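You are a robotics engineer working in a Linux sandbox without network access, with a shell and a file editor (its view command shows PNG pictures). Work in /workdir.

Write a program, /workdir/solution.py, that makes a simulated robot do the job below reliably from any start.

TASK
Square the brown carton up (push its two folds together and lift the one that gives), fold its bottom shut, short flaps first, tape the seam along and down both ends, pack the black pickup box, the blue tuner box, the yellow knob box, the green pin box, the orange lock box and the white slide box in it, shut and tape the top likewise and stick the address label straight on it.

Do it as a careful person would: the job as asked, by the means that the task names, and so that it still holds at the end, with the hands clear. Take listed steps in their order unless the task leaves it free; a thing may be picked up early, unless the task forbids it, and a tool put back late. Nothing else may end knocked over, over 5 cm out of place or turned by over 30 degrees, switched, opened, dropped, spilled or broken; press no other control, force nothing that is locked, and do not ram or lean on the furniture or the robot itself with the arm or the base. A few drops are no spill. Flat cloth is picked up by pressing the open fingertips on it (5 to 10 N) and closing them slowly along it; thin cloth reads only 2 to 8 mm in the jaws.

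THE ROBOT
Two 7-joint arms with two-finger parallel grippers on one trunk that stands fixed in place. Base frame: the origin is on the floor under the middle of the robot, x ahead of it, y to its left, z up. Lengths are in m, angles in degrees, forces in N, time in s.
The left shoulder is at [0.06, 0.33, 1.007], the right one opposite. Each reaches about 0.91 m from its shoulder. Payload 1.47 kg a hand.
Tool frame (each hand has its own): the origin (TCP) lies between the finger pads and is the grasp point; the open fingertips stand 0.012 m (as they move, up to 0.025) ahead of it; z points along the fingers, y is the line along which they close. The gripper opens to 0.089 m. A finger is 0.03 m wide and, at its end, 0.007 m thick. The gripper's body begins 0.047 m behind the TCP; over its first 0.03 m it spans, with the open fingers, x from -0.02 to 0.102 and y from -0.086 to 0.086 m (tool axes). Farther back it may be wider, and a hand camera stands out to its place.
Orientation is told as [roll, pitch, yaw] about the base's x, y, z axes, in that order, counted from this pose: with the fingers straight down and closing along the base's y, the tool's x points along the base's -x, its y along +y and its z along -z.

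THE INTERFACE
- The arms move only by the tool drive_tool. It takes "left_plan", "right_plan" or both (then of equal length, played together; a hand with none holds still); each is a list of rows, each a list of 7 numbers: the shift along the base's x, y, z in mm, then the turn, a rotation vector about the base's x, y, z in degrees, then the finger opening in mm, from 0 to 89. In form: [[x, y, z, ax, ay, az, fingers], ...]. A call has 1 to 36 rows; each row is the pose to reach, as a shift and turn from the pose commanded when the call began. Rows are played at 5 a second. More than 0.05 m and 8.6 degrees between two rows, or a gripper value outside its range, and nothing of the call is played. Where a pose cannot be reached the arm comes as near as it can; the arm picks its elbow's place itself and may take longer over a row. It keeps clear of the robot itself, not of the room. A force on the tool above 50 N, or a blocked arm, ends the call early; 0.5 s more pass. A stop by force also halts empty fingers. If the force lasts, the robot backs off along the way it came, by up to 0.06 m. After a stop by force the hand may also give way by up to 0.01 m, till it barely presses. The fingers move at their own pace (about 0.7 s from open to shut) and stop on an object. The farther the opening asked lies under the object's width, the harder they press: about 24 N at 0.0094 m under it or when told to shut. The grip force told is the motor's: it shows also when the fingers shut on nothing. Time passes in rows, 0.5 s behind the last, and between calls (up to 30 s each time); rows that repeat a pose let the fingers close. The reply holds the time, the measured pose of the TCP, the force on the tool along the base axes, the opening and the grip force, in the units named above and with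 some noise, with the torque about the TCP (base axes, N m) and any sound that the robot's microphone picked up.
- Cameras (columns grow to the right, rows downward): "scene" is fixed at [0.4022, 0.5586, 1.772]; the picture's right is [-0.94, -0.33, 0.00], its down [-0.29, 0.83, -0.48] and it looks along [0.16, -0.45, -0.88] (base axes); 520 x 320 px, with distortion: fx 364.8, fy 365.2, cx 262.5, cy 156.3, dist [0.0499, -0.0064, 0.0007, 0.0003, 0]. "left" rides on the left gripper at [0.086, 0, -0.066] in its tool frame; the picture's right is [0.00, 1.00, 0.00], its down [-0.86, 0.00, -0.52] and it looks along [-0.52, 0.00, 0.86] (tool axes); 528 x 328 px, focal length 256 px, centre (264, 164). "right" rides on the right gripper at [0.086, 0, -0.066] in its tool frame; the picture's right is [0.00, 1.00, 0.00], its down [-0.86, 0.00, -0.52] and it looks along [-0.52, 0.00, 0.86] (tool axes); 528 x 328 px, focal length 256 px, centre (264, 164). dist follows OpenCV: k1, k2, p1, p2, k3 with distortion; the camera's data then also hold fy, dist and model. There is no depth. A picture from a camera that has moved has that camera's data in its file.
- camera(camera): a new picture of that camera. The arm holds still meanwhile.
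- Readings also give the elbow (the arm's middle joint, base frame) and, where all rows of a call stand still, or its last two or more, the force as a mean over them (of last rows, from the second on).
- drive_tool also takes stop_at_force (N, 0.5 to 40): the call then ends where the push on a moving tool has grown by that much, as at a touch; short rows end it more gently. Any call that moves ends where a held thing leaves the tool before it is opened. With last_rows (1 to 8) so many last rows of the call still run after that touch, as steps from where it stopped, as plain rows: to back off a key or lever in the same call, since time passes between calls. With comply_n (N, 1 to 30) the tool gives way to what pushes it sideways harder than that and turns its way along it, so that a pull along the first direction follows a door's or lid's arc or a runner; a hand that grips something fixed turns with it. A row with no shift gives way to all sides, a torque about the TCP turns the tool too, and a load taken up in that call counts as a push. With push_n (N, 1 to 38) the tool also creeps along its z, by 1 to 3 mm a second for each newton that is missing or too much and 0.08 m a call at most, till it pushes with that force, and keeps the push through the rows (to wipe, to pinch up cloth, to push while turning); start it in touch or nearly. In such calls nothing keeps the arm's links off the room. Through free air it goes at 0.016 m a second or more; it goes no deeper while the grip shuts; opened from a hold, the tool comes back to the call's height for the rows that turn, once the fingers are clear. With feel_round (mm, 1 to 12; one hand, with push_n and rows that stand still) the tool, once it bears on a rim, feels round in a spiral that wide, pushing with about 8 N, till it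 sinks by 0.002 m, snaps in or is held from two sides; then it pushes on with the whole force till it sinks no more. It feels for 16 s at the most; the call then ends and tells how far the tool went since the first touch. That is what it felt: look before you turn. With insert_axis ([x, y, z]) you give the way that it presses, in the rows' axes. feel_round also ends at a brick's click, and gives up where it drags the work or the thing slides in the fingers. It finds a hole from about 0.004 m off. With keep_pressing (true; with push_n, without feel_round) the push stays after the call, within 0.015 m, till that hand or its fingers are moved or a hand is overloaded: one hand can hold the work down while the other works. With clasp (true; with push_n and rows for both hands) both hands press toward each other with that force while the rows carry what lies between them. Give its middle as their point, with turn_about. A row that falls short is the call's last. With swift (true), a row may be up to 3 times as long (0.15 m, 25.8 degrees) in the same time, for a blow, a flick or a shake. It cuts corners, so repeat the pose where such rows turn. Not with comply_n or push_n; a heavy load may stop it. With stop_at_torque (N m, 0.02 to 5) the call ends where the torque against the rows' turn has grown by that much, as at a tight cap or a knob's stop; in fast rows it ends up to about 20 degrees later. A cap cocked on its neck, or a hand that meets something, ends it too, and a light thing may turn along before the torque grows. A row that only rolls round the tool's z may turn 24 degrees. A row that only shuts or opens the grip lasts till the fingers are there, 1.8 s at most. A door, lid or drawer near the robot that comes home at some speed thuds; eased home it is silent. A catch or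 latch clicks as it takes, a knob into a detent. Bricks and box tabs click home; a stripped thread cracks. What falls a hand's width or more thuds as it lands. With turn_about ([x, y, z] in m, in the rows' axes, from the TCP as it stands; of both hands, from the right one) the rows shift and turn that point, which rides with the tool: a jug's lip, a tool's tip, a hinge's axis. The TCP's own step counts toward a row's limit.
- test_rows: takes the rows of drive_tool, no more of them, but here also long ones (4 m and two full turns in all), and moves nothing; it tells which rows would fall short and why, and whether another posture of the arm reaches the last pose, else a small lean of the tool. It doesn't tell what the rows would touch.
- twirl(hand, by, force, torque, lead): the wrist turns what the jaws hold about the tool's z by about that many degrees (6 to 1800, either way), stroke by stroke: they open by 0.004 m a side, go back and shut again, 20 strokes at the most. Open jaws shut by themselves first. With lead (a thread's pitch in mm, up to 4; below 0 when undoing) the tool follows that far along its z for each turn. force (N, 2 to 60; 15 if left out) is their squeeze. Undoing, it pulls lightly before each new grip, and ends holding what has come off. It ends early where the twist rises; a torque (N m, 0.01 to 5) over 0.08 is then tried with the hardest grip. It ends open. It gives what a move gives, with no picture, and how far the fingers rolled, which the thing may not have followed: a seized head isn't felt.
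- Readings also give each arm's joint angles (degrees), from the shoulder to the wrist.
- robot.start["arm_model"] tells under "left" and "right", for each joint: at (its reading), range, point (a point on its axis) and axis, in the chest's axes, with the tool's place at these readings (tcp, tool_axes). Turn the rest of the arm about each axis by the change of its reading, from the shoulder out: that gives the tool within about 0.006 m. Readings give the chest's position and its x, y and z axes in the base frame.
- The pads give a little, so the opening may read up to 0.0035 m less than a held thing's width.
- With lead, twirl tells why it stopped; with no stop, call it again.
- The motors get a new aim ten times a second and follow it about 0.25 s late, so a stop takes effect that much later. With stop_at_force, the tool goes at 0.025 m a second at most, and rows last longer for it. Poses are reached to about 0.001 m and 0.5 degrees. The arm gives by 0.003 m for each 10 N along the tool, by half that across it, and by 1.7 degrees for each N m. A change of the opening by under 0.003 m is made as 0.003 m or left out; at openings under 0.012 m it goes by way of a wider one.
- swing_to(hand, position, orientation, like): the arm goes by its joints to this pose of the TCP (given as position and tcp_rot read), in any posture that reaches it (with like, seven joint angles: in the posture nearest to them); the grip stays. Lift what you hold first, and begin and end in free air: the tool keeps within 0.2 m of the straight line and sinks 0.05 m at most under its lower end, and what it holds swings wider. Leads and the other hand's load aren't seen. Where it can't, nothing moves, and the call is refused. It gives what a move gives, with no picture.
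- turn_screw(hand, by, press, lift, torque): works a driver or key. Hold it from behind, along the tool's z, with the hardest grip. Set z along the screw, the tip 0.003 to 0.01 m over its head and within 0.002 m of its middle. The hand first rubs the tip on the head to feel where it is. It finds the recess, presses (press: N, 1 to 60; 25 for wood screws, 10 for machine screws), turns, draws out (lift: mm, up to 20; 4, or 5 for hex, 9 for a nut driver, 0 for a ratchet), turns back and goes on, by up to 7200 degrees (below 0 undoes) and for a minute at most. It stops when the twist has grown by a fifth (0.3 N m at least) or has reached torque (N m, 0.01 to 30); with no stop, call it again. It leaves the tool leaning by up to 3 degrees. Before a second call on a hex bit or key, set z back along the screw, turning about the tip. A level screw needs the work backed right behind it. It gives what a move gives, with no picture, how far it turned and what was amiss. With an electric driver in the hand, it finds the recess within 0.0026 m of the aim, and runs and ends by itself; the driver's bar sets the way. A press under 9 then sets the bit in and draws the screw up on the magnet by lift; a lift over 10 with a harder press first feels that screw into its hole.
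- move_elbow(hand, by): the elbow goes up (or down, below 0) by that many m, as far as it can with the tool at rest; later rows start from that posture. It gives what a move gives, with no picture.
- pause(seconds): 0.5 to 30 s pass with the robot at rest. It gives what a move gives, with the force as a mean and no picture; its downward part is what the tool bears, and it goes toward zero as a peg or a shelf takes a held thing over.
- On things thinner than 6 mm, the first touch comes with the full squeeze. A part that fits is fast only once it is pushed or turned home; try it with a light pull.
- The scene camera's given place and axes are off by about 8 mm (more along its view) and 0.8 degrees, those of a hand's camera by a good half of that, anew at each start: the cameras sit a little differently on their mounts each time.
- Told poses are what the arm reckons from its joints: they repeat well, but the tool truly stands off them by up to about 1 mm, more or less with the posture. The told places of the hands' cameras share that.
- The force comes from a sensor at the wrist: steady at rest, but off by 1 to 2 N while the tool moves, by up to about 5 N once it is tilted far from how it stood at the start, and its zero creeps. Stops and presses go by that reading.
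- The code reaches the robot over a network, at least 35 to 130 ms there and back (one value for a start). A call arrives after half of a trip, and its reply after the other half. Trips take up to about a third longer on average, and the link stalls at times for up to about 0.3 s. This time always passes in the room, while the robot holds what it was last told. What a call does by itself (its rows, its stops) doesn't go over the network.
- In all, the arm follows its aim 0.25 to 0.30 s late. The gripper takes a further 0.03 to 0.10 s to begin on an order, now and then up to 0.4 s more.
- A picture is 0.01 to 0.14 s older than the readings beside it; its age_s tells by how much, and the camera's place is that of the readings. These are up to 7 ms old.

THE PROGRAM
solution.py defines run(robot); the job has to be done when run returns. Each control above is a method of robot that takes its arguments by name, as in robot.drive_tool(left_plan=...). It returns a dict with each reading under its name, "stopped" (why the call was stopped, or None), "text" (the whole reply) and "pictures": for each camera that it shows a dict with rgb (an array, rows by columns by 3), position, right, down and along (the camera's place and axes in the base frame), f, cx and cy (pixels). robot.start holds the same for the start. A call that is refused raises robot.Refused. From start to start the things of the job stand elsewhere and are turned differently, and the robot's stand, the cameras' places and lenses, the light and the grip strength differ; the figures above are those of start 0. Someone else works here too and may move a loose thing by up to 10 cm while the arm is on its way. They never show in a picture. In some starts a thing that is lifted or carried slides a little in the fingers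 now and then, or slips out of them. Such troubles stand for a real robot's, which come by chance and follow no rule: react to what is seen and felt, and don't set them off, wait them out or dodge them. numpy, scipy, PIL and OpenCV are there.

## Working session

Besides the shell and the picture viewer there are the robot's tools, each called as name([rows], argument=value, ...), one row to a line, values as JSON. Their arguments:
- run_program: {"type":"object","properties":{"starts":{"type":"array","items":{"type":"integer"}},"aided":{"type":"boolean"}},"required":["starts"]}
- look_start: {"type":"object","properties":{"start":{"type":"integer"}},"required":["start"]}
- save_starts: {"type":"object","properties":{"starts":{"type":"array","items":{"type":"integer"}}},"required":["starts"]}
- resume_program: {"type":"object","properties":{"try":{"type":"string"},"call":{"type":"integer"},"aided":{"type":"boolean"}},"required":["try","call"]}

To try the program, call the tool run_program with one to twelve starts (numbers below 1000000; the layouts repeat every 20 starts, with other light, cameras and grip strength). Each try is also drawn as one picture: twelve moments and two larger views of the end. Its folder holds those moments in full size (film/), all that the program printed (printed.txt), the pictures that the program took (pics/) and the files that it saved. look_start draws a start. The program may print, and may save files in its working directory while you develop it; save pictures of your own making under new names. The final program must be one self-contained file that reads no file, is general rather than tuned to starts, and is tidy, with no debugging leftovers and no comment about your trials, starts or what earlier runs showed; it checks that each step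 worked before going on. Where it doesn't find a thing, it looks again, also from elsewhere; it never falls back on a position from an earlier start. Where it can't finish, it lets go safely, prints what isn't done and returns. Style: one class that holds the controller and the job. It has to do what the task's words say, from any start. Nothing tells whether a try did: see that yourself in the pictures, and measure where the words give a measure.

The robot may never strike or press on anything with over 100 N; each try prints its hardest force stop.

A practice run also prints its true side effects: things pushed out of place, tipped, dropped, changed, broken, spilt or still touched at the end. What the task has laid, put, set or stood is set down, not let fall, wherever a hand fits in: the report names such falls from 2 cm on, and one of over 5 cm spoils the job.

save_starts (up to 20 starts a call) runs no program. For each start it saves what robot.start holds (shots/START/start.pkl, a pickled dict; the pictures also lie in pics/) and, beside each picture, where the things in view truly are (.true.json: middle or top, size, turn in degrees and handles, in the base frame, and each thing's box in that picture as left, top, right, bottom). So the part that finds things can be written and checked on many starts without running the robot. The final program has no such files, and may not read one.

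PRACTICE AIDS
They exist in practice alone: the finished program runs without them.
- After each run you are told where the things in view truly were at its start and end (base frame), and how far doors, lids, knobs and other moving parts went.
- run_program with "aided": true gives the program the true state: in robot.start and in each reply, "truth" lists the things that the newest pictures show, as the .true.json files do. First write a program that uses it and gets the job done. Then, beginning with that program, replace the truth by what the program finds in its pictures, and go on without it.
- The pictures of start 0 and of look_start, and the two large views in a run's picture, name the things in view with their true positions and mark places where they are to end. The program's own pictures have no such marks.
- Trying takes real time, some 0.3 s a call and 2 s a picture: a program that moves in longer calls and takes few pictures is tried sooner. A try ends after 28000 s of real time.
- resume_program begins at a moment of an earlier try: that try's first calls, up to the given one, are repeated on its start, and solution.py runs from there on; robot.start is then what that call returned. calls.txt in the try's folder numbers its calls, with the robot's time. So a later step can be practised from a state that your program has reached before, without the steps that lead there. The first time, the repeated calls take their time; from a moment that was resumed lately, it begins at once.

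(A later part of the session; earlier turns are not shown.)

```bash
cd /workdir && sed -n 470,900p job.py
```

```text
    def see_gun_seat(self):
        """Notes how the tape gun sits in the hand. Tells whether that is good enough to work with."""
        slide = self.find_gun_seat()
        if slide is not None:
            self.seat = [part[0] for part in gun_seats(slide[None])]
        return slide is not None and abs(slide[0]) < 0.025 and slide[2] < 0.009 and abs(slide[3]) < 8

    def take_gun(self):
        """Takes the tape gun from below the right hand, and turns it nose down beside the carton."""
        gun = self.refind_gun()
        self.confirm('the tape gun', self.gun[0], gun)
        self.set_gun(gun or self.gun)
        self.go('right', self.gun_grasp(), step=0.02)
        self.hold('right', 0, 19, 25, 'the handle')
        self.gun_place = self.gun
        route = self.gun_route()
        self.go('right', route[0], step=0.01)
        self.go('right', *route[1:-2])
        if not self.see_gun_seat():
            raise RuntimeError('the tape gun has slid in the fingers')

    def lay_gun_down(self):
        """Takes the tape gun, if the hand has it, back along its route and lets go of it."""
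        if self.seat and 'right' in self.busy:
            self.see_gun_seat()
            route, (tcp, axes, _) = self.gun_route(), self.aim['right']
            nearest = np.argmin([math.dist(tcp, pose[0]) + np.linalg.norm(turn_between(axes, pose[1])) / 300 for pose in route])
            self.go('right', *route[nearest::-1], step=0.03)
            self.go('right', shifted(route[0], -0.03 * Z), step=0.004, stop_at_force=5)
            self.release(45, 'right')
            self.go('right', shifted(backed(self.aim['right'], 0.04), 0.08 * Z))
        self.seat = None

    def put_gun_back(self):
        """Lays the tape gun down, and sees to it that it lies where it was taken from."""
        self.free_hands()
        for _ in range(5):
            if self.gun_place is None:
                return
            self.see_gun()
            angle = wrap(self.gun_place[1] - self.gun[1])
            if math.dist(self.gun[0], self.gun_place[0]) < 0.015 and abs(angle) < 8:
                self.gun_place = None
            else:
                self.drag_gun(np.clip(angle, -90, 90))
        raise RuntimeError('the tape gun is not at its place')

    def drag_gun(self, angle):
        """Draws the tape gun over the table until its roll is at its place, and turns it about the roll."""
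        pivot, to = (centre + turn(Z, heading) @ HUB for centre, heading in (self.gun, self.gun_place))

        def path(hand, option):
            grasp = self.gun_grasp(*option)
            return [backed(grasp, 0.08), grasp] + [carried(opened(grasp, 0), pivot, turn(Z, share * angle), to + 0.002 * Z)
                                                   for share in np.linspace(0, 1, 5)]

        options = [(tilt, camera) for tilt in (20, 0, 35, -15) for camera in (1, -1) if camera * tilt > -25]
        poses = path('right', self.enter(path, {'right': options}, **AT_THE_GUN)['right'])
        self.go('right', poses[1], step=0.015)
        self.hold('right', 0, 19, 25, 'the handle')
        self.go('right', *poses[2:], step=0.015, angle=5)
        self.set_gun((to - turn(Z, self.gun[1] + angle) @ HUB, self.gun[1] + angle))
        self.release(45, 'right')
        self.go('right', backed(self.aim['right'], 0.08), loose=True)

    def tape_half(self):
        """Rolls tape up the right end and past the middle of the seam, while the left hand holds the long flaps down."""
        def hold(option, up, opening=40):
            tilt, camera = option
            axes = frame(sind(tilt) * self.along - cosd(tilt) * Z, camera * self.along)
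            return touching(axes, self.on_carton(-0.07, 0, SHUT + up), Z, opening)

        def path(hand, option):
            if hand == 'left':
                return [hold(option, 0.08, 60)] + [hold(option, 0)] * len(route)
            return [shifted(self.gun_grasp(), 0.1 * Z)] + route

        self.put_gun_back()
        self.see_gun()
        self.seat = GUN_HELD_AT, GUN_HELD_AXES
        route = self.gun_route()
        option = self.approach(path, {'left': [(tilt, camera) for camera in (1, -1) for tilt in (30, 40, 20)], 'right': [0]}, **AT_THE_GUN)['left']
        self.go('left', hold(option, 0.05, 60), rest=2)
        bare = self.force('left')
        self.go('left', hold(option, -0.002), step=0.005)
        self.press('left', -Z, 11, bare, 0.0005)
        self.take_gun()
        unloaded = self.force('right')
        self.go('right', self.roller_pose(END + 0.015, TAIL), step=0.03)
        self.go('right', self.roller_pose(END, TAIL), step=0.006)
        depth = self.roll((END, TAIL), (END, SHUT - 0.005), -self.along, 5.5, unloaded)
        corner = [(END - depth, SHUT + 0.004), (OUTER[0] - 0.002, SHUT + 0.013), (OUTER[0] - 0.005, TOP + 0.003), (OUTER[0] - 0.007, TOP)]
        self.go('right', *[self.roller_pose(*stop) for stop in corner], step=0.003)
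        self.roll(corner[-1], (MIDWAY, TOP), -Z, 8, unloaded)
        self.set_carton(self.changed(short=90, long=90))

    def roll(self, first, last, direction, force, unloaded):
        """Rolls from first to last (along, up), pressed in by as much as gives the force. Tells how much that is."""
        depth = self.press('right', direction, force, unloaded, 0.0005 if direction[2] else 0.0015)
        for along, up in np.linspace(first, last, math.ceil(math.dist(first, last) / 0.026) + 1)[1:]:
            self.go('right', shifted(self.roller_pose(along, up), depth * direction), step=0.006, rest=1)
            push = (unloaded - self.force('right')) @ direction
            print(f'[{1000*along:.0f},{1000*up:.0f} d{1000*depth:.0f} {push:.0f}N{"*" * self.reply["text"].count("rip,") + "*" * ("heard: rip" in self.reply["text"])}]', end=' ')
            depth += self.press('right', direction, force, unloaded, 0.0007)
        return depth

    def turn_carton(self, quarter):
        """Turns the carton on the spot, across (1) or along (0) its usual heading, with a push at each of two opposite corners."""
        heading = self.work_place[1]
        (depth, width), turned = np.roll(OUTER, quarter), self.changed(heading=heading + 90 * quarter)

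        def pose(hand, option, left, out=0.0, up=0.0):
            swing, tilt, camera = option
            lean, normal = SIDE[hand] * level(heading + swing), SIDE[hand] * level(heading - left)
            point = self.on_carton(0, 0, SHUT - 0.025 + up) + (depth + out) * normal + (width - 0.026) * np.cross(Z, normal)
            return touching(frame(-sind(tilt) * lean - cosd(tilt) * Z, turn(Z, camera) @ lean), point, normal)

        def path(hand, option):
            return [pose(hand, option, angle, 0.012, 0.06)] + [pose(hand, option, left) for left in np.linspace(angle, 0, 5)]

        self.see_carton()
        angle = wrap(turned[2] - self.heading - 60, 180) + 60
        if angle > 12:
            self.clear_place((self.middle, None, vec(np.linalg.norm(OUTER), 0, OPEN)))
            options = [(swing, tilt, camera) for swing, tilt in ((-45, 25), (-25, 35), (-65, 35), (-20, 50)) for camera in (0, 90, -90, 180)]
            chosen = self.approach(path, dict.fromkeys(HANDS, options))
            self.turning = [self.state, self.changed(heading=turned[2] - angle / 2), turned]
            for stops, step in (([(angle, 0.012)], 0.015), ([(left,) for left in np.linspace(angle, 0, 25)], 0.004), ([(0, 0.012), (0, 0.012, 0.06)], 0.015)):
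                self.both(lambda hand, stop: pose(hand, chosen[hand], *stop), stops, step=step)
            self.turning = []
            self.see_carton(heading=turned[2])
        self.set_carton(self.changed(heading=turned[2] + wrap(self.heading - turned[2], 180)))
        if abs(self.heading - turned[2]) > 15:
            raise RuntimeError('the carton has not turned')

    # ------------------------------------------------------------ turning the carton over

    def lay_on_side(self):
        """Clasps the carton's ends and lays it down with its shut bottom away from the robot."""
        if self.lying:
            return
        u, a, pivot, heading = self.along, self.across, self.on_carton(0, 0, 0.006), -90
        to = at_height(self.work_place[0] + 0.035 * level(heading + 90), TABLE + OUTER[1])

        def path(hand, option, gap=-0.006):
            swing, tilt, camera = option
            inward = -SIDE[hand] * u
            axes = frame(cosd(tilt) * (sind(swing) * a - cosd(swing) * Z) + sind(tilt) * inward, camera * inward)
            clasp = touching(axes, pivot - (OUTER[0] + gap) * inward, -inward, 50)
            poses = [shifted(clasp, 0.03 * Z - 0.04 * inward), shifted(clasp, -0.012 * inward), clasp]
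            for share in np.linspace(0, 1, 5):
                rotation = turn(Z, share * (heading - self.heading)) @ turn(u, -90 * share)
                poses.append(carried(clasp, pivot, rotation, at_height(pivot + share * (to - pivot), pivot[2] + 0.04)))
            down = carried(clasp, pivot, rotation, to)
            clear = shifted(down, 0.025 * SIDE[hand] * level(heading))
            return poses + [down, clear, shifted(clear, 0.1 * Z)]

        options = [(swing, *way) for way in ((30, -1), (20, -1), (45, -1), (60, 1), (70, 1)) for swing in (55, 70, 40, 85)]
        laid = self.changed(place=to - 0.006 * level(heading + 90), heading=heading, shear=90, short=0, long=0, lying=True, taped=True)
        self.clear_place(carton_block(laid))
        chosen = self.approach(path, {'left': options, 'right': options})
        poses = {hand: path(hand, chosen[hand]) for hand in HANDS}
        self.turning = [self.state, laid]
        for first, last, step in ((1, 2, 0.02), (2, 3, 0.003), (3, 8, 0.015), (8, 9, 0.008), (9, 11, 0.015)):
            self.play({hand: poses[hand][first:last] for hand in HANDS}, step=step, angle=6)
        self.set_carton(laid)
        self.see_carton()
        if not self.lying:
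            raise RuntimeError('the carton has not turned over')

    def set_upright(self):
        """Takes the lying carton by its upper long flap and stands it on its bottom."""
        spot, heading = self.work_place
        for _ in range(11):
            if np.linalg.norm((spot - 0.005 * Y - SHOULDER['left'])[:2]) < 0.795:
                spot = spot - 0.005 * Y
        upright = self.changed(place=spot, heading=heading, lying=False)

        def path(hand, option):
            poses = self.pinch_upright(option, 90, at_height(spot, TABLE + SHUT + 0.05), heading)
            return poses + [shifted(poses[-1], -0.035 * Z)]

        ways = {'right': [(0, slant, camera) for slant in (0, -20, 20, -40) for camera in (1, -1)],
                'left': [(-0.02, slant, camera) for slant in (30, 45, 15) for camera in (1, -1)]}
        self.clear_place(carton_block(upright))
        _, hand = self.best_hand(path, ways, carton=0, flaps=0)
        poses = path(hand, self.approach(path, {hand: ways[hand]})[hand])
        self.go(hand, poses[1], step=0.02)
        self.pinch(hand)
        self.turning = [self.state, upright]
        self.go(hand, *poses[3:], step=0.025, angle=6)
        self.shift(hand, -0.03 * Z, step=0.005, stop_at_force=4)
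        self.let_go(hand)
        self.set_carton(upright)
        self.see_carton()
        if self.lying:
            raise RuntimeError('the carton has fallen over')

    # ------------------------------------------------------------ packing

    def box_grasp(self, block, span, side, tilt, offset=0.0):
        """The pose that holds a box across one of its two level axes, with the camera on either side."""
        centre, heading, half = block
        camera = side * level(heading + 90 * (1 - span))
        axes, width = frame(sind(tilt) * camera - cosd(tilt) * Z, camera), 2000 * half[span]
        return centre + offset * camera + (half[2] - 0.014) * Z - axes[:, 2] * tip_lead(width), axes, width

    def carrying_path(self, block, grasp, margin, to, rotation, height):
        """Poses that take up a box, carry it at that height and set it down, turned, with its centre at to."""
        place, wide = carried(grasp, block[0], rotation, to), min(89, grasp[2] + margin)
        start, end = shifted(grasp, height * Z), shifted(place, (height + block[0][2] - to[2]) * Z)
        return [opened(backed(grasp, 0.07), wide), opened(grasp, wide),
                *[between(start, end, share) for share in np.linspace(0, 1, 5)], place]

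    def best_way(self, name, place, path, options, **touched):
        """The lowest cost at which a hand can take the box along the path to the place, and what carry needs for that."""
        cost, hand = self.best_hand(path, dict.fromkeys(HANDS, options), **touched, **{name: 0})
        return cost, (name, place, hand, path, options, touched)

    def packing_way(self, name, block):
        _, span, slot, floor, offset, tilt = BOXES[name]
        place = at_height(self.on_carton(*slot, 0), TABLE + floor + block[2][2]), self.heading + 90 * span, block[2]

        def path(hand, option):
            side, margin = option
            grasp = self.box_grasp(block, span, side, tilt, offset)
            return self.carrying_path(block, grasp, margin, place[0], turn(Z, self.heading + 90 - heading_of(grasp[1][:, 0])), 0.185)

        return self.best_way(name, place, path, [(side, margin) for margin in (20, 11) for side in (1, -1)], carton=2, flaps=2)

    def is_tipped(self, name):
        return self.blocks[name][2][2] != BOXES[name][0][2] / 2

    def moving_way(self, name, keep_clear, later_cost):
        """The cheapest way to set a box, face up, on a free spot of the table away from the block keep_clear."""
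        block, half, tipped = self.blocks[name], vec(*BOXES[name][0]) / 2, self.is_tipped(name)
        others = [other for key, other in self.blocks.items() if key != name] + [keep_clear]
        heading = block[1] + 90 * (block[2][0] != half[0])
        low, high = self.bare_table[:, 0].min(0), self.bare_table[:, 0].max(0)
        places = [(vec(x, y, TABLE + half[2]), heading + angle, half)
                  for x in np.arange(low[0], high[0], 0.025) for y in np.arange(low[1], high[1], 0.025)
                  if cv2.pointPolygonTest(self.bare_table, (x, y), True) > 0.025 for angle in (0, 45, -45, 90)]
        options = [(0, side, 62, 18) for side in (1, -1)] if tipped else [
            (span, side, tilt, margin) for tilt, margin in ((20, 18), (40, 18), (0, 12), (55, 12))
            for span in (1, 0) for side in (1, -1) if half[span] < 0.039]

        def merit(place):
            room = min(apart(place, other) for other in others)
            reach = max(np.linalg.norm((place[0] - SHOULDER[hand])[:2]) for hand in HANDS)
            return min(room, 0.04) + min(apart(place, keep_clear), 0.11) / 3 - max(reach, 0.62) / 5 - (room < 0.006)

        best = math.inf, None
        for place in sorted(places, key=merit, reverse=True)[:90:3]:
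            def path(hand, option, place=place):
                span, side, tilt, margin = option
                grasp = self.box_grasp(block, span, side, tilt)
                rotation = turn(Z, place[1] - heading) @ turn(grasp[1][:, 1], 90 * tipped * np.sign(np.cross(Z, grasp[1][:, 0]) @ grasp[1][:, 1]))
                return self.carrying_path(block, grasp, margin, place[0], rotation, 0.05)

            later = later_cost(place) if merit(place) > -0.5 else math.inf
            if later < 6:
                cost, way = self.best_way(name, place, path, options)
                best = min(best, (cost + later, way), key=lambda one: one[0])
                if best[0] < 5:
                    break
        return best

    def clear_place(self, place):
        """Moves away the boxes that lie where the carton is to go."""
        for name in self.boxes():
            if apart(self.blocks[name], place) < 0.012:
                self.see_box(name)
                print('   clearing', name, apart(self.blocks[name], place))
                cost, way = self.moving_way(name, place, lambda _: 0)
                if way:
                    self.carry(*way)

    def pack(self, name):
        self.see_box(name)
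        cost, way = (math.inf, None) if self.is_tipped(name) else self.packing_way(name, self.blocks[name])
        if cost > 6:
            moving_cost, moving = self.moving_way(name, self.blocks['carton'], lambda place: self.packing_way(name, place)[0])
            print(f'   {name}: direct {cost:.1f}, relay {moving_cost:.1f}', moving and moving[2])
            if moving_cost < cost:
                self.carry(*moving)
                cost, way = self.packing_way(name, self.blocks[name])
        if cost > 40:
            raise RuntimeError('no hand can take it there')
        self.carry(*way)
        del self.blocks[name]

    def carry(self, name, place, hand, path, options, touched):
        """Takes the box along the path, sets it down gently and makes sure that it is at its place."""
        poses = path(hand, self.enter(path, {hand: options}, **touched, **{name: 0})[hand])
        self.confirm(f'the {name} box', self.blocks[name][0], self.box_is_at(name, self.pictures(hand), self.blocks[name], 0.007))
        width = poses[-1][2]
        self.go(hand, poses[1], step=0.02, stop_at_force=12)
        self.hold(hand, width - 10, width - 5, width + 3, 'the box')
        self.fallen.add(name)
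        poses = [opened(pose, width - 10) for pose in poses]
        try:
            self.go(hand, *poses[2:-1], step=0.025)
            if not self.go(hand, shifted(poses[-1], 0.016 * Z), step=0.02, stop_at_force=8):
                self.go(hand, shifted(poses[-1], -0.008 * Z), step=0.003, stop_at_force=3)
        finally:
            self.blocks[name] = at_height(self.aim[hand][0], TABLE + place[2][2]), *place[1:]
        self.release(width + 7, hand)
        self.go(hand, opened(poses[-2], width + 7), step=0.02)
        self.blocks[name] = place
        if not self.box_is_at(name, self.pictures(hand), place, 0.012):
            print('   NOT AT ITS PLACE', name)
        self.fallen.discard(name)

    # ------------------------------------------------------------ the label

    def label_pinch(self, hinge, option):
        """The pose that pinches the strip of the label that hangs over the feeder's lip, up to the hinge."""
        swing, offset, camera = option
        strip = turn(Y, 15)
        axes = strip @ frame(level(swing), camera * level(swing + 90))
        tip = hinge + strip @ vec(-0.0015 - 0.015 * abs(sind(swing)), offset, 0)
        return tip - tip_lead(0) * axes[:, 2], axes, 0

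    def laying_path(self, hand, pinch, hinge, spot):
        """Poses that set the far edge of the label on the carton and unroll the rest of it about that edge."""
        toward = -SIDE[hand] * self.along
        rotation = turn(Z, heading_of(toward)) @ turn(Y, 35)
        edge = spot + 1.5 * STRIP * toward
        arc = [edge + 1.97 * STRIP * (sind(angle) * Z - cosd(angle) * toward) for angle in (50, 40, 30, 20, 11)]
        return [carried(pinch, hinge, rotation, point) for point in [arc[0] + 0.05 * Z] + arc]

    def take_label(self, hand, pinch):
        """Pinches the label a little above its plane and tries it with a light pull, until it leaves its backing."""
        for _ in range(60):
            nudge = vec(self.random.uniform(-0.001, 0.001), 0, self.random.uniform(0.0025, 0.0048))
            grasp = shifted(pinch, nudge)
            for _ in range(2):
                self.resync(hand)
                self.go(hand, opened(grasp, 24), step=0.01, rest=2)
            unloaded = self.force(hand)
            self.grip(hand, 0)
            free = abs(self.force(hand) - unloaded)[2] < 1.5
            for by in (0.0015, 0.0025):
                if free:
                    self.shift(hand, -by * X, rest=2)
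                    free = abs(self.force(hand) - unloaded)[0] < 1
            print(f'{(1000 * nudge[::2]).round(1)} w{self.width(hand):.1f}', end=' ')
            if free:
                return nudge
            self.go(hand, grasp)
            self.grip(hand, 24)
        raise RuntimeError('the label does not come off its backing')

    def fetch_label(self):
        """Takes the label off the feeder. Tells the hand, and its pose when the hinge was on the feeder."""
        def path(hand, option):
            pinch = self.label_pinch(self.label - STRIP / 2 * X, option)
            return [opened(backed(pinch, 0.05), 24), opened(pinch, 24), shifted(pinch, vec(-0.03, 0, 0.08))]

        place = self.label
        self.set_label(self.search('the label', lambda pictures, reach: self.find_label(pictures, place, (reach, reach)), place))
        options = [(swing, offset, camera) for swing, offset in ((0, 0), (0, 0.015), (-15, 0.015), (-30, 0.02), (15, -0.015)) for camera in (1, -1)]
        _, hand = self.best_hand(path, dict.fromkeys(HANDS, options), feeder=0)
        pinch = self.label_pinch(self.label - STRIP / 2 * X, self.enter(path, {hand: options}, feeder=0)[hand])
        pinch = shifted(pinch, self.take_label(hand, pinch) * X)
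        self.busy[hand] = 0.1
        self.shift(hand, vec(-0.02, 0, 0.02), step=0.005)
        self.shift(hand, vec(-0.01, 0, 0.06), step=0.015)
        return hand, pinch

    def lay_label(self, hand, pinch):
        """Lays the label on the carton, and pins it there with the other hand while the fingers come off its glue."""
        other, toward, spot = HANDS[hand == 'left'], -SIDE[hand] * self.along, self.on_carton(*LABEL_SPOT)
        poses = self.laying_path(hand, pinch, self.label - STRIP / 2 * X, spot)

        def pin(option, up):
            tilt, camera = option
            axes = frame(-sind(tilt) * toward - cosd(tilt) * Z, camera * self.across)
            return touching(axes, spot + (0.018 - 0.007 * cosd(tilt) + 0.3 * up) * toward + up * Z, Z)

        def path(which, option):
            return poses if which == hand else [pin(option, 0.07)] * 5 + [pin(option, 0)]

        option = self.enter(path, {hand: [0], other: [(tilt, camera) for tilt in (40, 50) for camera in (1, -1)]}, carton=0, flaps=0)[other]
        self.go(hand, poses[1], step=0.01)
        self.go(hand, *poses[2:], step=0.004, rest=1)
        self.go(other, pin(option, 0.012), step=0.015, rest=2)
        unloaded = self.force(other)
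        self.go(other, pin(option, 0), step=0.003)
        self.press(other, -Z, 8, unloaded, 0.0005)
        self.wait(2)
        self.release(8, hand)
        self.go(hand, backed(self.aim[hand], 0.028), step=0.003)
        self.go(hand, backed(self.aim[hand], 0.06))
        self.go(other, pin(option, 0.07), step=0.015)

    def stick_label(self):
        self.lay_label(*self.fetch_label())
        self.see_carton()

    def smooth_label(self):
        """Presses the label down all over with upright fingertips."""
        def dab(option, along, across, up):
            tilt, camera = option
            axes = frame(sind(tilt) * self.along - cosd(tilt) * Z, camera * self.across)
            return touching(axes, self.on_carton(*vec(along, across, up) + LABEL_SPOT), Z)

        def path(hand, option):
            return [dab(option, 0, 0, 0.05), dab(option, -0.022, 0.02, 0), dab(option, 0.022, -0.02, 0)]

        options = [(tilt, camera) for tilt in (0, 8, -8) for camera in (1, -1)]
        _, hand = self.best_hand(path, dict.fromkeys(HANDS, options), carton=0, flaps=0)
        option = self.enter(path, {hand: options}, carton=0, flaps=0)[hand]
        unloaded = self.force(hand)
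        for along in (0, 0.011, -0.011, 0.022, -0.022):
            for across in (0.02, -0.02):
                self.go(hand, dab(option, along, across, 0.025), step=0.015)
                self.go(hand, dab(option, along, across, -0.002), step=0.005)
                self.press(hand, -Z, 8, unloaded, 0.0004)
                self.wait(1)
                self.shift(hand, 0.028 * Z, step=0.015)
```

```bash
cd /workdir && cat eyes.py
```

```text
from sight import *

# Each box: its size, the side that the fingers span, its place in the carton (along, across), the height
# of what it stands on there, and where and how tilted the hand holds it so as to pass between the flaps.
BOXES = {
    'black': ((0.080, 0.045, 0.032), 1, (-0.031, -0.024), 0.006, 0.004, 5),
    'blue': ((0.075, 0.045, 0.030), 1, (0.031, -0.024), 0.006, 0.004, 5),
    'yellow': ((0.052, 0.042, 0.026), 0, (0.0, 0.043), 0.004, -0.005, 26),
    'green': ((0.052, 0.036, 0.022), 0, (0.0, 0.001), 0.039, 0.0, 10),
    'orange': ((0.050, 0.040, 0.026), 0, (0.0, -0.043), 0.039, 0.004, 4),
    'white': ((0.068, 0.030, 0.030), 0, (0.0, 0.044), 0.030, 0.0, 20),
}
LABEL_HALF, FEEDER_TOP = vec(0.03, 0.038, 0.0002), TABLE + 0.0816

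# The tape gun, in its own axes: x toward its nose and z along its roller.
GUN_HEIGHT = TABLE + 0.029
HANDLE, HANDLE_HALF, HUB = vec(-0.0875, -0.018, 0.002), vec(0.0647, 0.0103, 0.0135), vec(0.0363, 0.0093, 0.023)
GUN_HELD_AT, GUN_HELD_AXES = vec(-0.054, -0.0173, 0), frame(vec(sind(46), 0, -cosd(46)), X)


def ring_edges(centre, radius, count, span=360):
    angles = 180 + ((np.arange(count) + 0.5) / count - 0.5) * span
    return np.zeros(count, int), centre - HANDLE + radius * level(angles), math.radians(span) * radius / count * level(angles + 90)


GUN_EDGES = [np.concatenate(parts) for parts in zip(
    slab_edges([HANDLE_HALF], 0.008), ring_edges(HUB, 0.0367, 30), ring_edges(HUB + 0.004 * Z, 0.0142, 16), ring_edges(HUB, 0.0537, 40),
    ring_edges(HUB * [1, 1, -1], 0.0539, 16, 100), ring_edges(vec(0.1407, -0.051, 0.027), 0.0115, 10))]


def gun_seats(states):
    """Where the TCP and the tool's axes are in the gun, for slides along x, y and z and a turn between the pads."""
    return GUN_HELD_AT + states[:, :3], spin(1, np.radians(states[:, 3])) @ GUN_HELD_AXES


def held_gun_slabs(pose, states):
    at, axes = gun_seats(states)
    axes = pose[1] @ axes.transpose(0, 2, 1)
    return pose[0] + np.einsum('nij,nj->ni', axes, HANDLE - at)[:, None], axes[:, None], HANDLE_HALF[None]


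def carton_spread(state, place, heading, shear, flaps):
    """How far each number of a carton's state may be off. A flat carton's folds move little, taped flaps not at all."""
    loose = 0.2 if state[3] < 10 else 1
    return vec(place, place, heading, loose * shear, *[loose * flaps * (state[4:8] != 90).any()] * 4, 0, 0)


def top_points(block, count=12):
    centre, heading, half = block
    return centre + (half * np.dstack(np.meshgrid(*[np.linspace(-0.9, 0.9, count)] * 2, 1))) @ turn(Z, heading).T


def apart(block, other):
    """The room between a small block and another one."""
    return block_gap(np.pad(top_points(block, 5).reshape(-1, 3), ((0, 0), (0, 1))), other)


def corners(centres, axes, halves):
    return centres[:, None] + (CORNERS * halves[:, None]) @ axes.transpose(0, 2, 1)


def bounding_block(points, heading):
    local = points.reshape(-1, 3) @ turn(Z, heading)
    return turn(Z, heading) @ (local.max(0) + local.min(0)) / 2, heading, np.ptp(local, axis=0) / 2


def carton_block(state):
    centres, axes, halves = carton_slabs(state[None])
    return bounding_block(corners(centres[0], axes[0], halves), state[2])


class Eyes(Core):

    # ------------------------------------------------------------ looking

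    def pictures(self, *cameras):
        arms = np.vstack([self.body(hand)[0] for hand in HANDS])
        pictures = [develop(self.robot.camera(camera=camera)['pictures'][camera], camera, arms) for camera in cameras]
        return self.corrected(pictures) if self.cameras else pictures

    def corrected(self, pictures):
        for picture in pictures:
            error, picture['wood'] = self.cameras[picture['camera']]
            mount(picture, error)
        return pictures

    def calibrate(self, pictures):
        """Learns each camera's colour cast and how it sits on its mount."""
        woods = {camera: wood_colour([picture for picture in pictures if picture['camera'] == camera]) for camera in CAMERAS}
        for picture in pictures:
            picture['wood'] = woods[picture['camera']]
        self.cameras = {camera: (error, woods[camera]) for camera, error in mount_errors(pictures).items()}
        return self.corrected(pictures)

    def look(self, target, distance=0.36, hands=HANDS, other_way=0):
        """Pictures of the target from the hands' cameras and the scene's."""
        def path(hand, option):
            swing, elevation, roll = option
            return [view_pose(target, distance, heading_of(target - SHOULDER[hand]) + SIDE[hand] * swing, elevation, roll)]

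        hands = [hand for hand in hands if hand not in self.busy]
        ways = np.roll([(25, 50), (0, 50), (25, 65), (0, 80), (0, 65), (-20, 55)], -3 * other_way, 0)
        self.enter(path, {hand: [(*way, roll) for way in ways for roll in (0, 90, -90, 180)] for hand in hands})
        return self.pictures(*hands, 'scene')

    def survey_pictures(self):
        """Pictures of the whole bench from five sides with each hand."""
        pictures = []
        for azimuth, elevation, roll in ((0, 80, -60), (35, 62, 60), (0, 60, 0), (-60, 65, 0), (-35, 60, 100)):
            def path(hand, _):
                target = vec(0.56, 0.08 if hand == 'left' else -0.33, TABLE)
                return [view_pose(target, 0.48, -SIDE[hand] * azimuth, elevation, -SIDE[hand] * roll)]

            self.enter(path, {hand: [0] for hand in HANDS})
            pictures += self.pictures(*HANDS)
        return pictures + self.pictures('scene')

    def search(self, name, find, target, hands=HANDS):
        """What find(pictures, reach) tells, first from near the target, then from other sides and farther around it."""
        for other_way, (distance, reach) in enumerate(((0.36, 0.14), (0.45, 0.25), (None, 0.5))):
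            found = find(self.look(target, distance, hands, other_way) if distance else self.survey_pictures(), reach)
            if found is not None:
                return found
        raise RuntimeError(f'{name} is nowhere to be seen')

    def boxes(self):
        """The boxes that are still on the table."""
        return [name for name in BOXES if name in self.blocks]

    def in_the_way(self, but=None):
        """The slabs of the things that may hide another."""
        slabs = [NO_SLABS] + [(centre[None], turn(Z, heading)[None], half[None]) for name, (centre, heading, half) in self.blocks.items()
                              if name in BOXES and name != but]
        if but != 'carton' and 'carton' in self.blocks:
            slabs.append(self.panels)
        return [np.concatenate(parts) for parts in zip(*slabs)]

    # ------------------------------------------------------------ finding

    def block_fits(self, pictures, colour, ground, half, middle, reach, others):
        """Where a coloured block of these half sizes may be, within reach of a point at its height: colour, match, block."""
        found = []
        for share, spot in colour_spots(pictures, colour, ground, half, middle + 0.4 * half[2] * Z, reach, others):
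            for heading in (0, 60, 120):
                match, state = fit(functools.partial(rigid_slabs, [0 * Z], [half]), pictures, vec(*spot[:2], heading, middle[2]),
                                   vec(0.014, 0.014, 35, 0), others, leads=2)
                found.append((share, match, (state[[0, 1, 3]], wrap(state[2], 180), half)))
        return found

    def likeliest(self, found):
        share, match, block = max(found, key=lambda one: math.sqrt(one[0]) * one[1], default=(0, 0, None))
        self.scores = share, match
        return block if match > 0.33 else None

    def find_label(self, pictures, middle, reach):
        return self.likeliest(self.block_fits(pictures, 'white', 'black', LABEL_HALF, at_height(middle, FEEDER_TOP), reach, NO_SLABS))

    def find_box(self, name, pictures, middle, reach, floor=TABLE):
        """Centre, heading and half sizes of a box; after a fall, it may lie on any of its faces."""
        size, found = vec(*BOXES[name][0]), []
        for half in (size[list(order)] / 2 for order in ((0, 1, 2), (0, 2, 1), (1, 2, 0))[:3 if name in self.fallen else 1]):
            found += self.block_fits(pictures, name, 'wood', half, at_height(middle, floor + half[2]), reach, self.in_the_way(name))
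        return self.likeliest(found)

    def watch_boxes(self, pictures):
        """Finds the boxes again at whose places the pictures show the bare table."""
        for name in self.boxes():
            own, bare = (colour_share(pictures, colour, top_points(self.blocks[name]), self.in_the_way(name)).mean() for colour in (name, 'wood'))
            if bare > own + 0.3:
                self.blocks[name] = self.find_box(name, pictures, self.blocks[name][0], (0.15, 0.15)) or self.blocks[name]

    def box_is_at(self, name, pictures, block, slack):
        """Whether the pictures show the box within slack of there."""
        centre, heading, half = block
        others = self.in_the_way(name)
        share = colour_share(pictures, name, top_points(block), others).mean()
        match, state = fit(functools.partial(rigid_slabs, [0 * Z], [half]), pictures, vec(*centre[:2], heading, centre[2]),
                           vec(2 * slack, 2 * slack, 20, 0), others, leads=2)
        self.scores = share, match, 1000 * math.dist(state[:2], centre[:2]), state[2] - heading
        return share > 0.1 and match > 0.25 and math.dist(state[:2], centre[:2]) < slack and abs(state[2] - heading) < 1500 * slack

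    def find_gun(self, pictures, middle, reach):
        """Centre and heading of the tape gun, sought by its red hub."""
        others, found = self.in_the_way(), [(0, None)]
        for _, spot in colour_spots(pictures, 'red', 'wood', vec(0.033, 0.033, 0), at_height(middle, GUN_HEIGHT + HUB[2]), reach, others):
            found.append(fit(functools.partial(rigid_slabs, [HANDLE - HUB], [HANDLE_HALF]), pictures, vec(*spot[:2], 0, spot[2]),
                             vec(0.008, 0.008, 180, 0), others, GUN_EDGES, draws=4, leads=8))
        match, state = max(found, key=lambda one: one[0])
        self.scores = match,
        return (state[[0, 1, 3]] - turn(Z, state[2]) @ HUB, wrap(state[2])) if match > 0.45 else None

    def refind_gun(self):
        """Centre and heading of the tape gun below the right hand, if it still lies about where it was."""
        (x, y, z), heading = self.gun
        match, state = fit(functools.partial(rigid_slabs, [HANDLE], [HANDLE_HALF]), self.pictures('right'), vec(x, y, heading, z),
                           vec(0.008, 0.008, 4, 0), NO_SLABS, GUN_EDGES, leads=2)
        self.scores = match,
        return (state[[0, 1, 3]], state[2]) if match > 0.45 else None

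    def find_gun_seat(self):
        """How the gun sits in the right hand."""
        match, slide = fit(functools.partial(held_gun_slabs, self.measured('right')), self.pictures('right'), vec(-0.01, 0, 0.003, 0),
                           vec(0.03, 0.002, 0.014, 14), NO_SLABS, GUN_EDGES, draws=3, leads=6)
        self.scores = match,
        return slide if match > 0.4 else None

    def find_carton(self, pictures, guesses, reach):
        """The carton's state, first tried near the guesses, then up to reach from them."""
        found = []
        for place, heading, draws, enough in ((0.035, 10, 1, 0.42), (min(reach, 0.2), 35, 14, 0.3)):
            found += [fit(carton_slabs, pictures, guess, carton_spread(guess, place, heading, 15, 30), self.in_the_way('carton'),
                          draws=draws, leads=4 + draws // 3) for guess in guesses]
            match, state = max(found, key=lambda one: one[0])
            self.scores = match, draws, *[one[0] for one in found if len(found) > 1]
            if match > enough:
                return state
        return None

    def carton_is_there(self):
        """Whether the carton matches the pictures about as well where it was last seen as anywhere near."""
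        pictures = self.pictures(*CAMERAS)
        (here, _), (near, state) = (fit(carton_slabs, pictures, self.state, carton_spread(self.state, place, heading, 6, 8),
                                        self.in_the_way('carton'), leads=2) for place, heading in ((0.002, 1), (0.02, 6)))
        self.scores = here, near, *(1000 * (state - self.state)[:2]), *(state - self.state)[2:4]
        return here > max(0.2, 0.8 * near)
```

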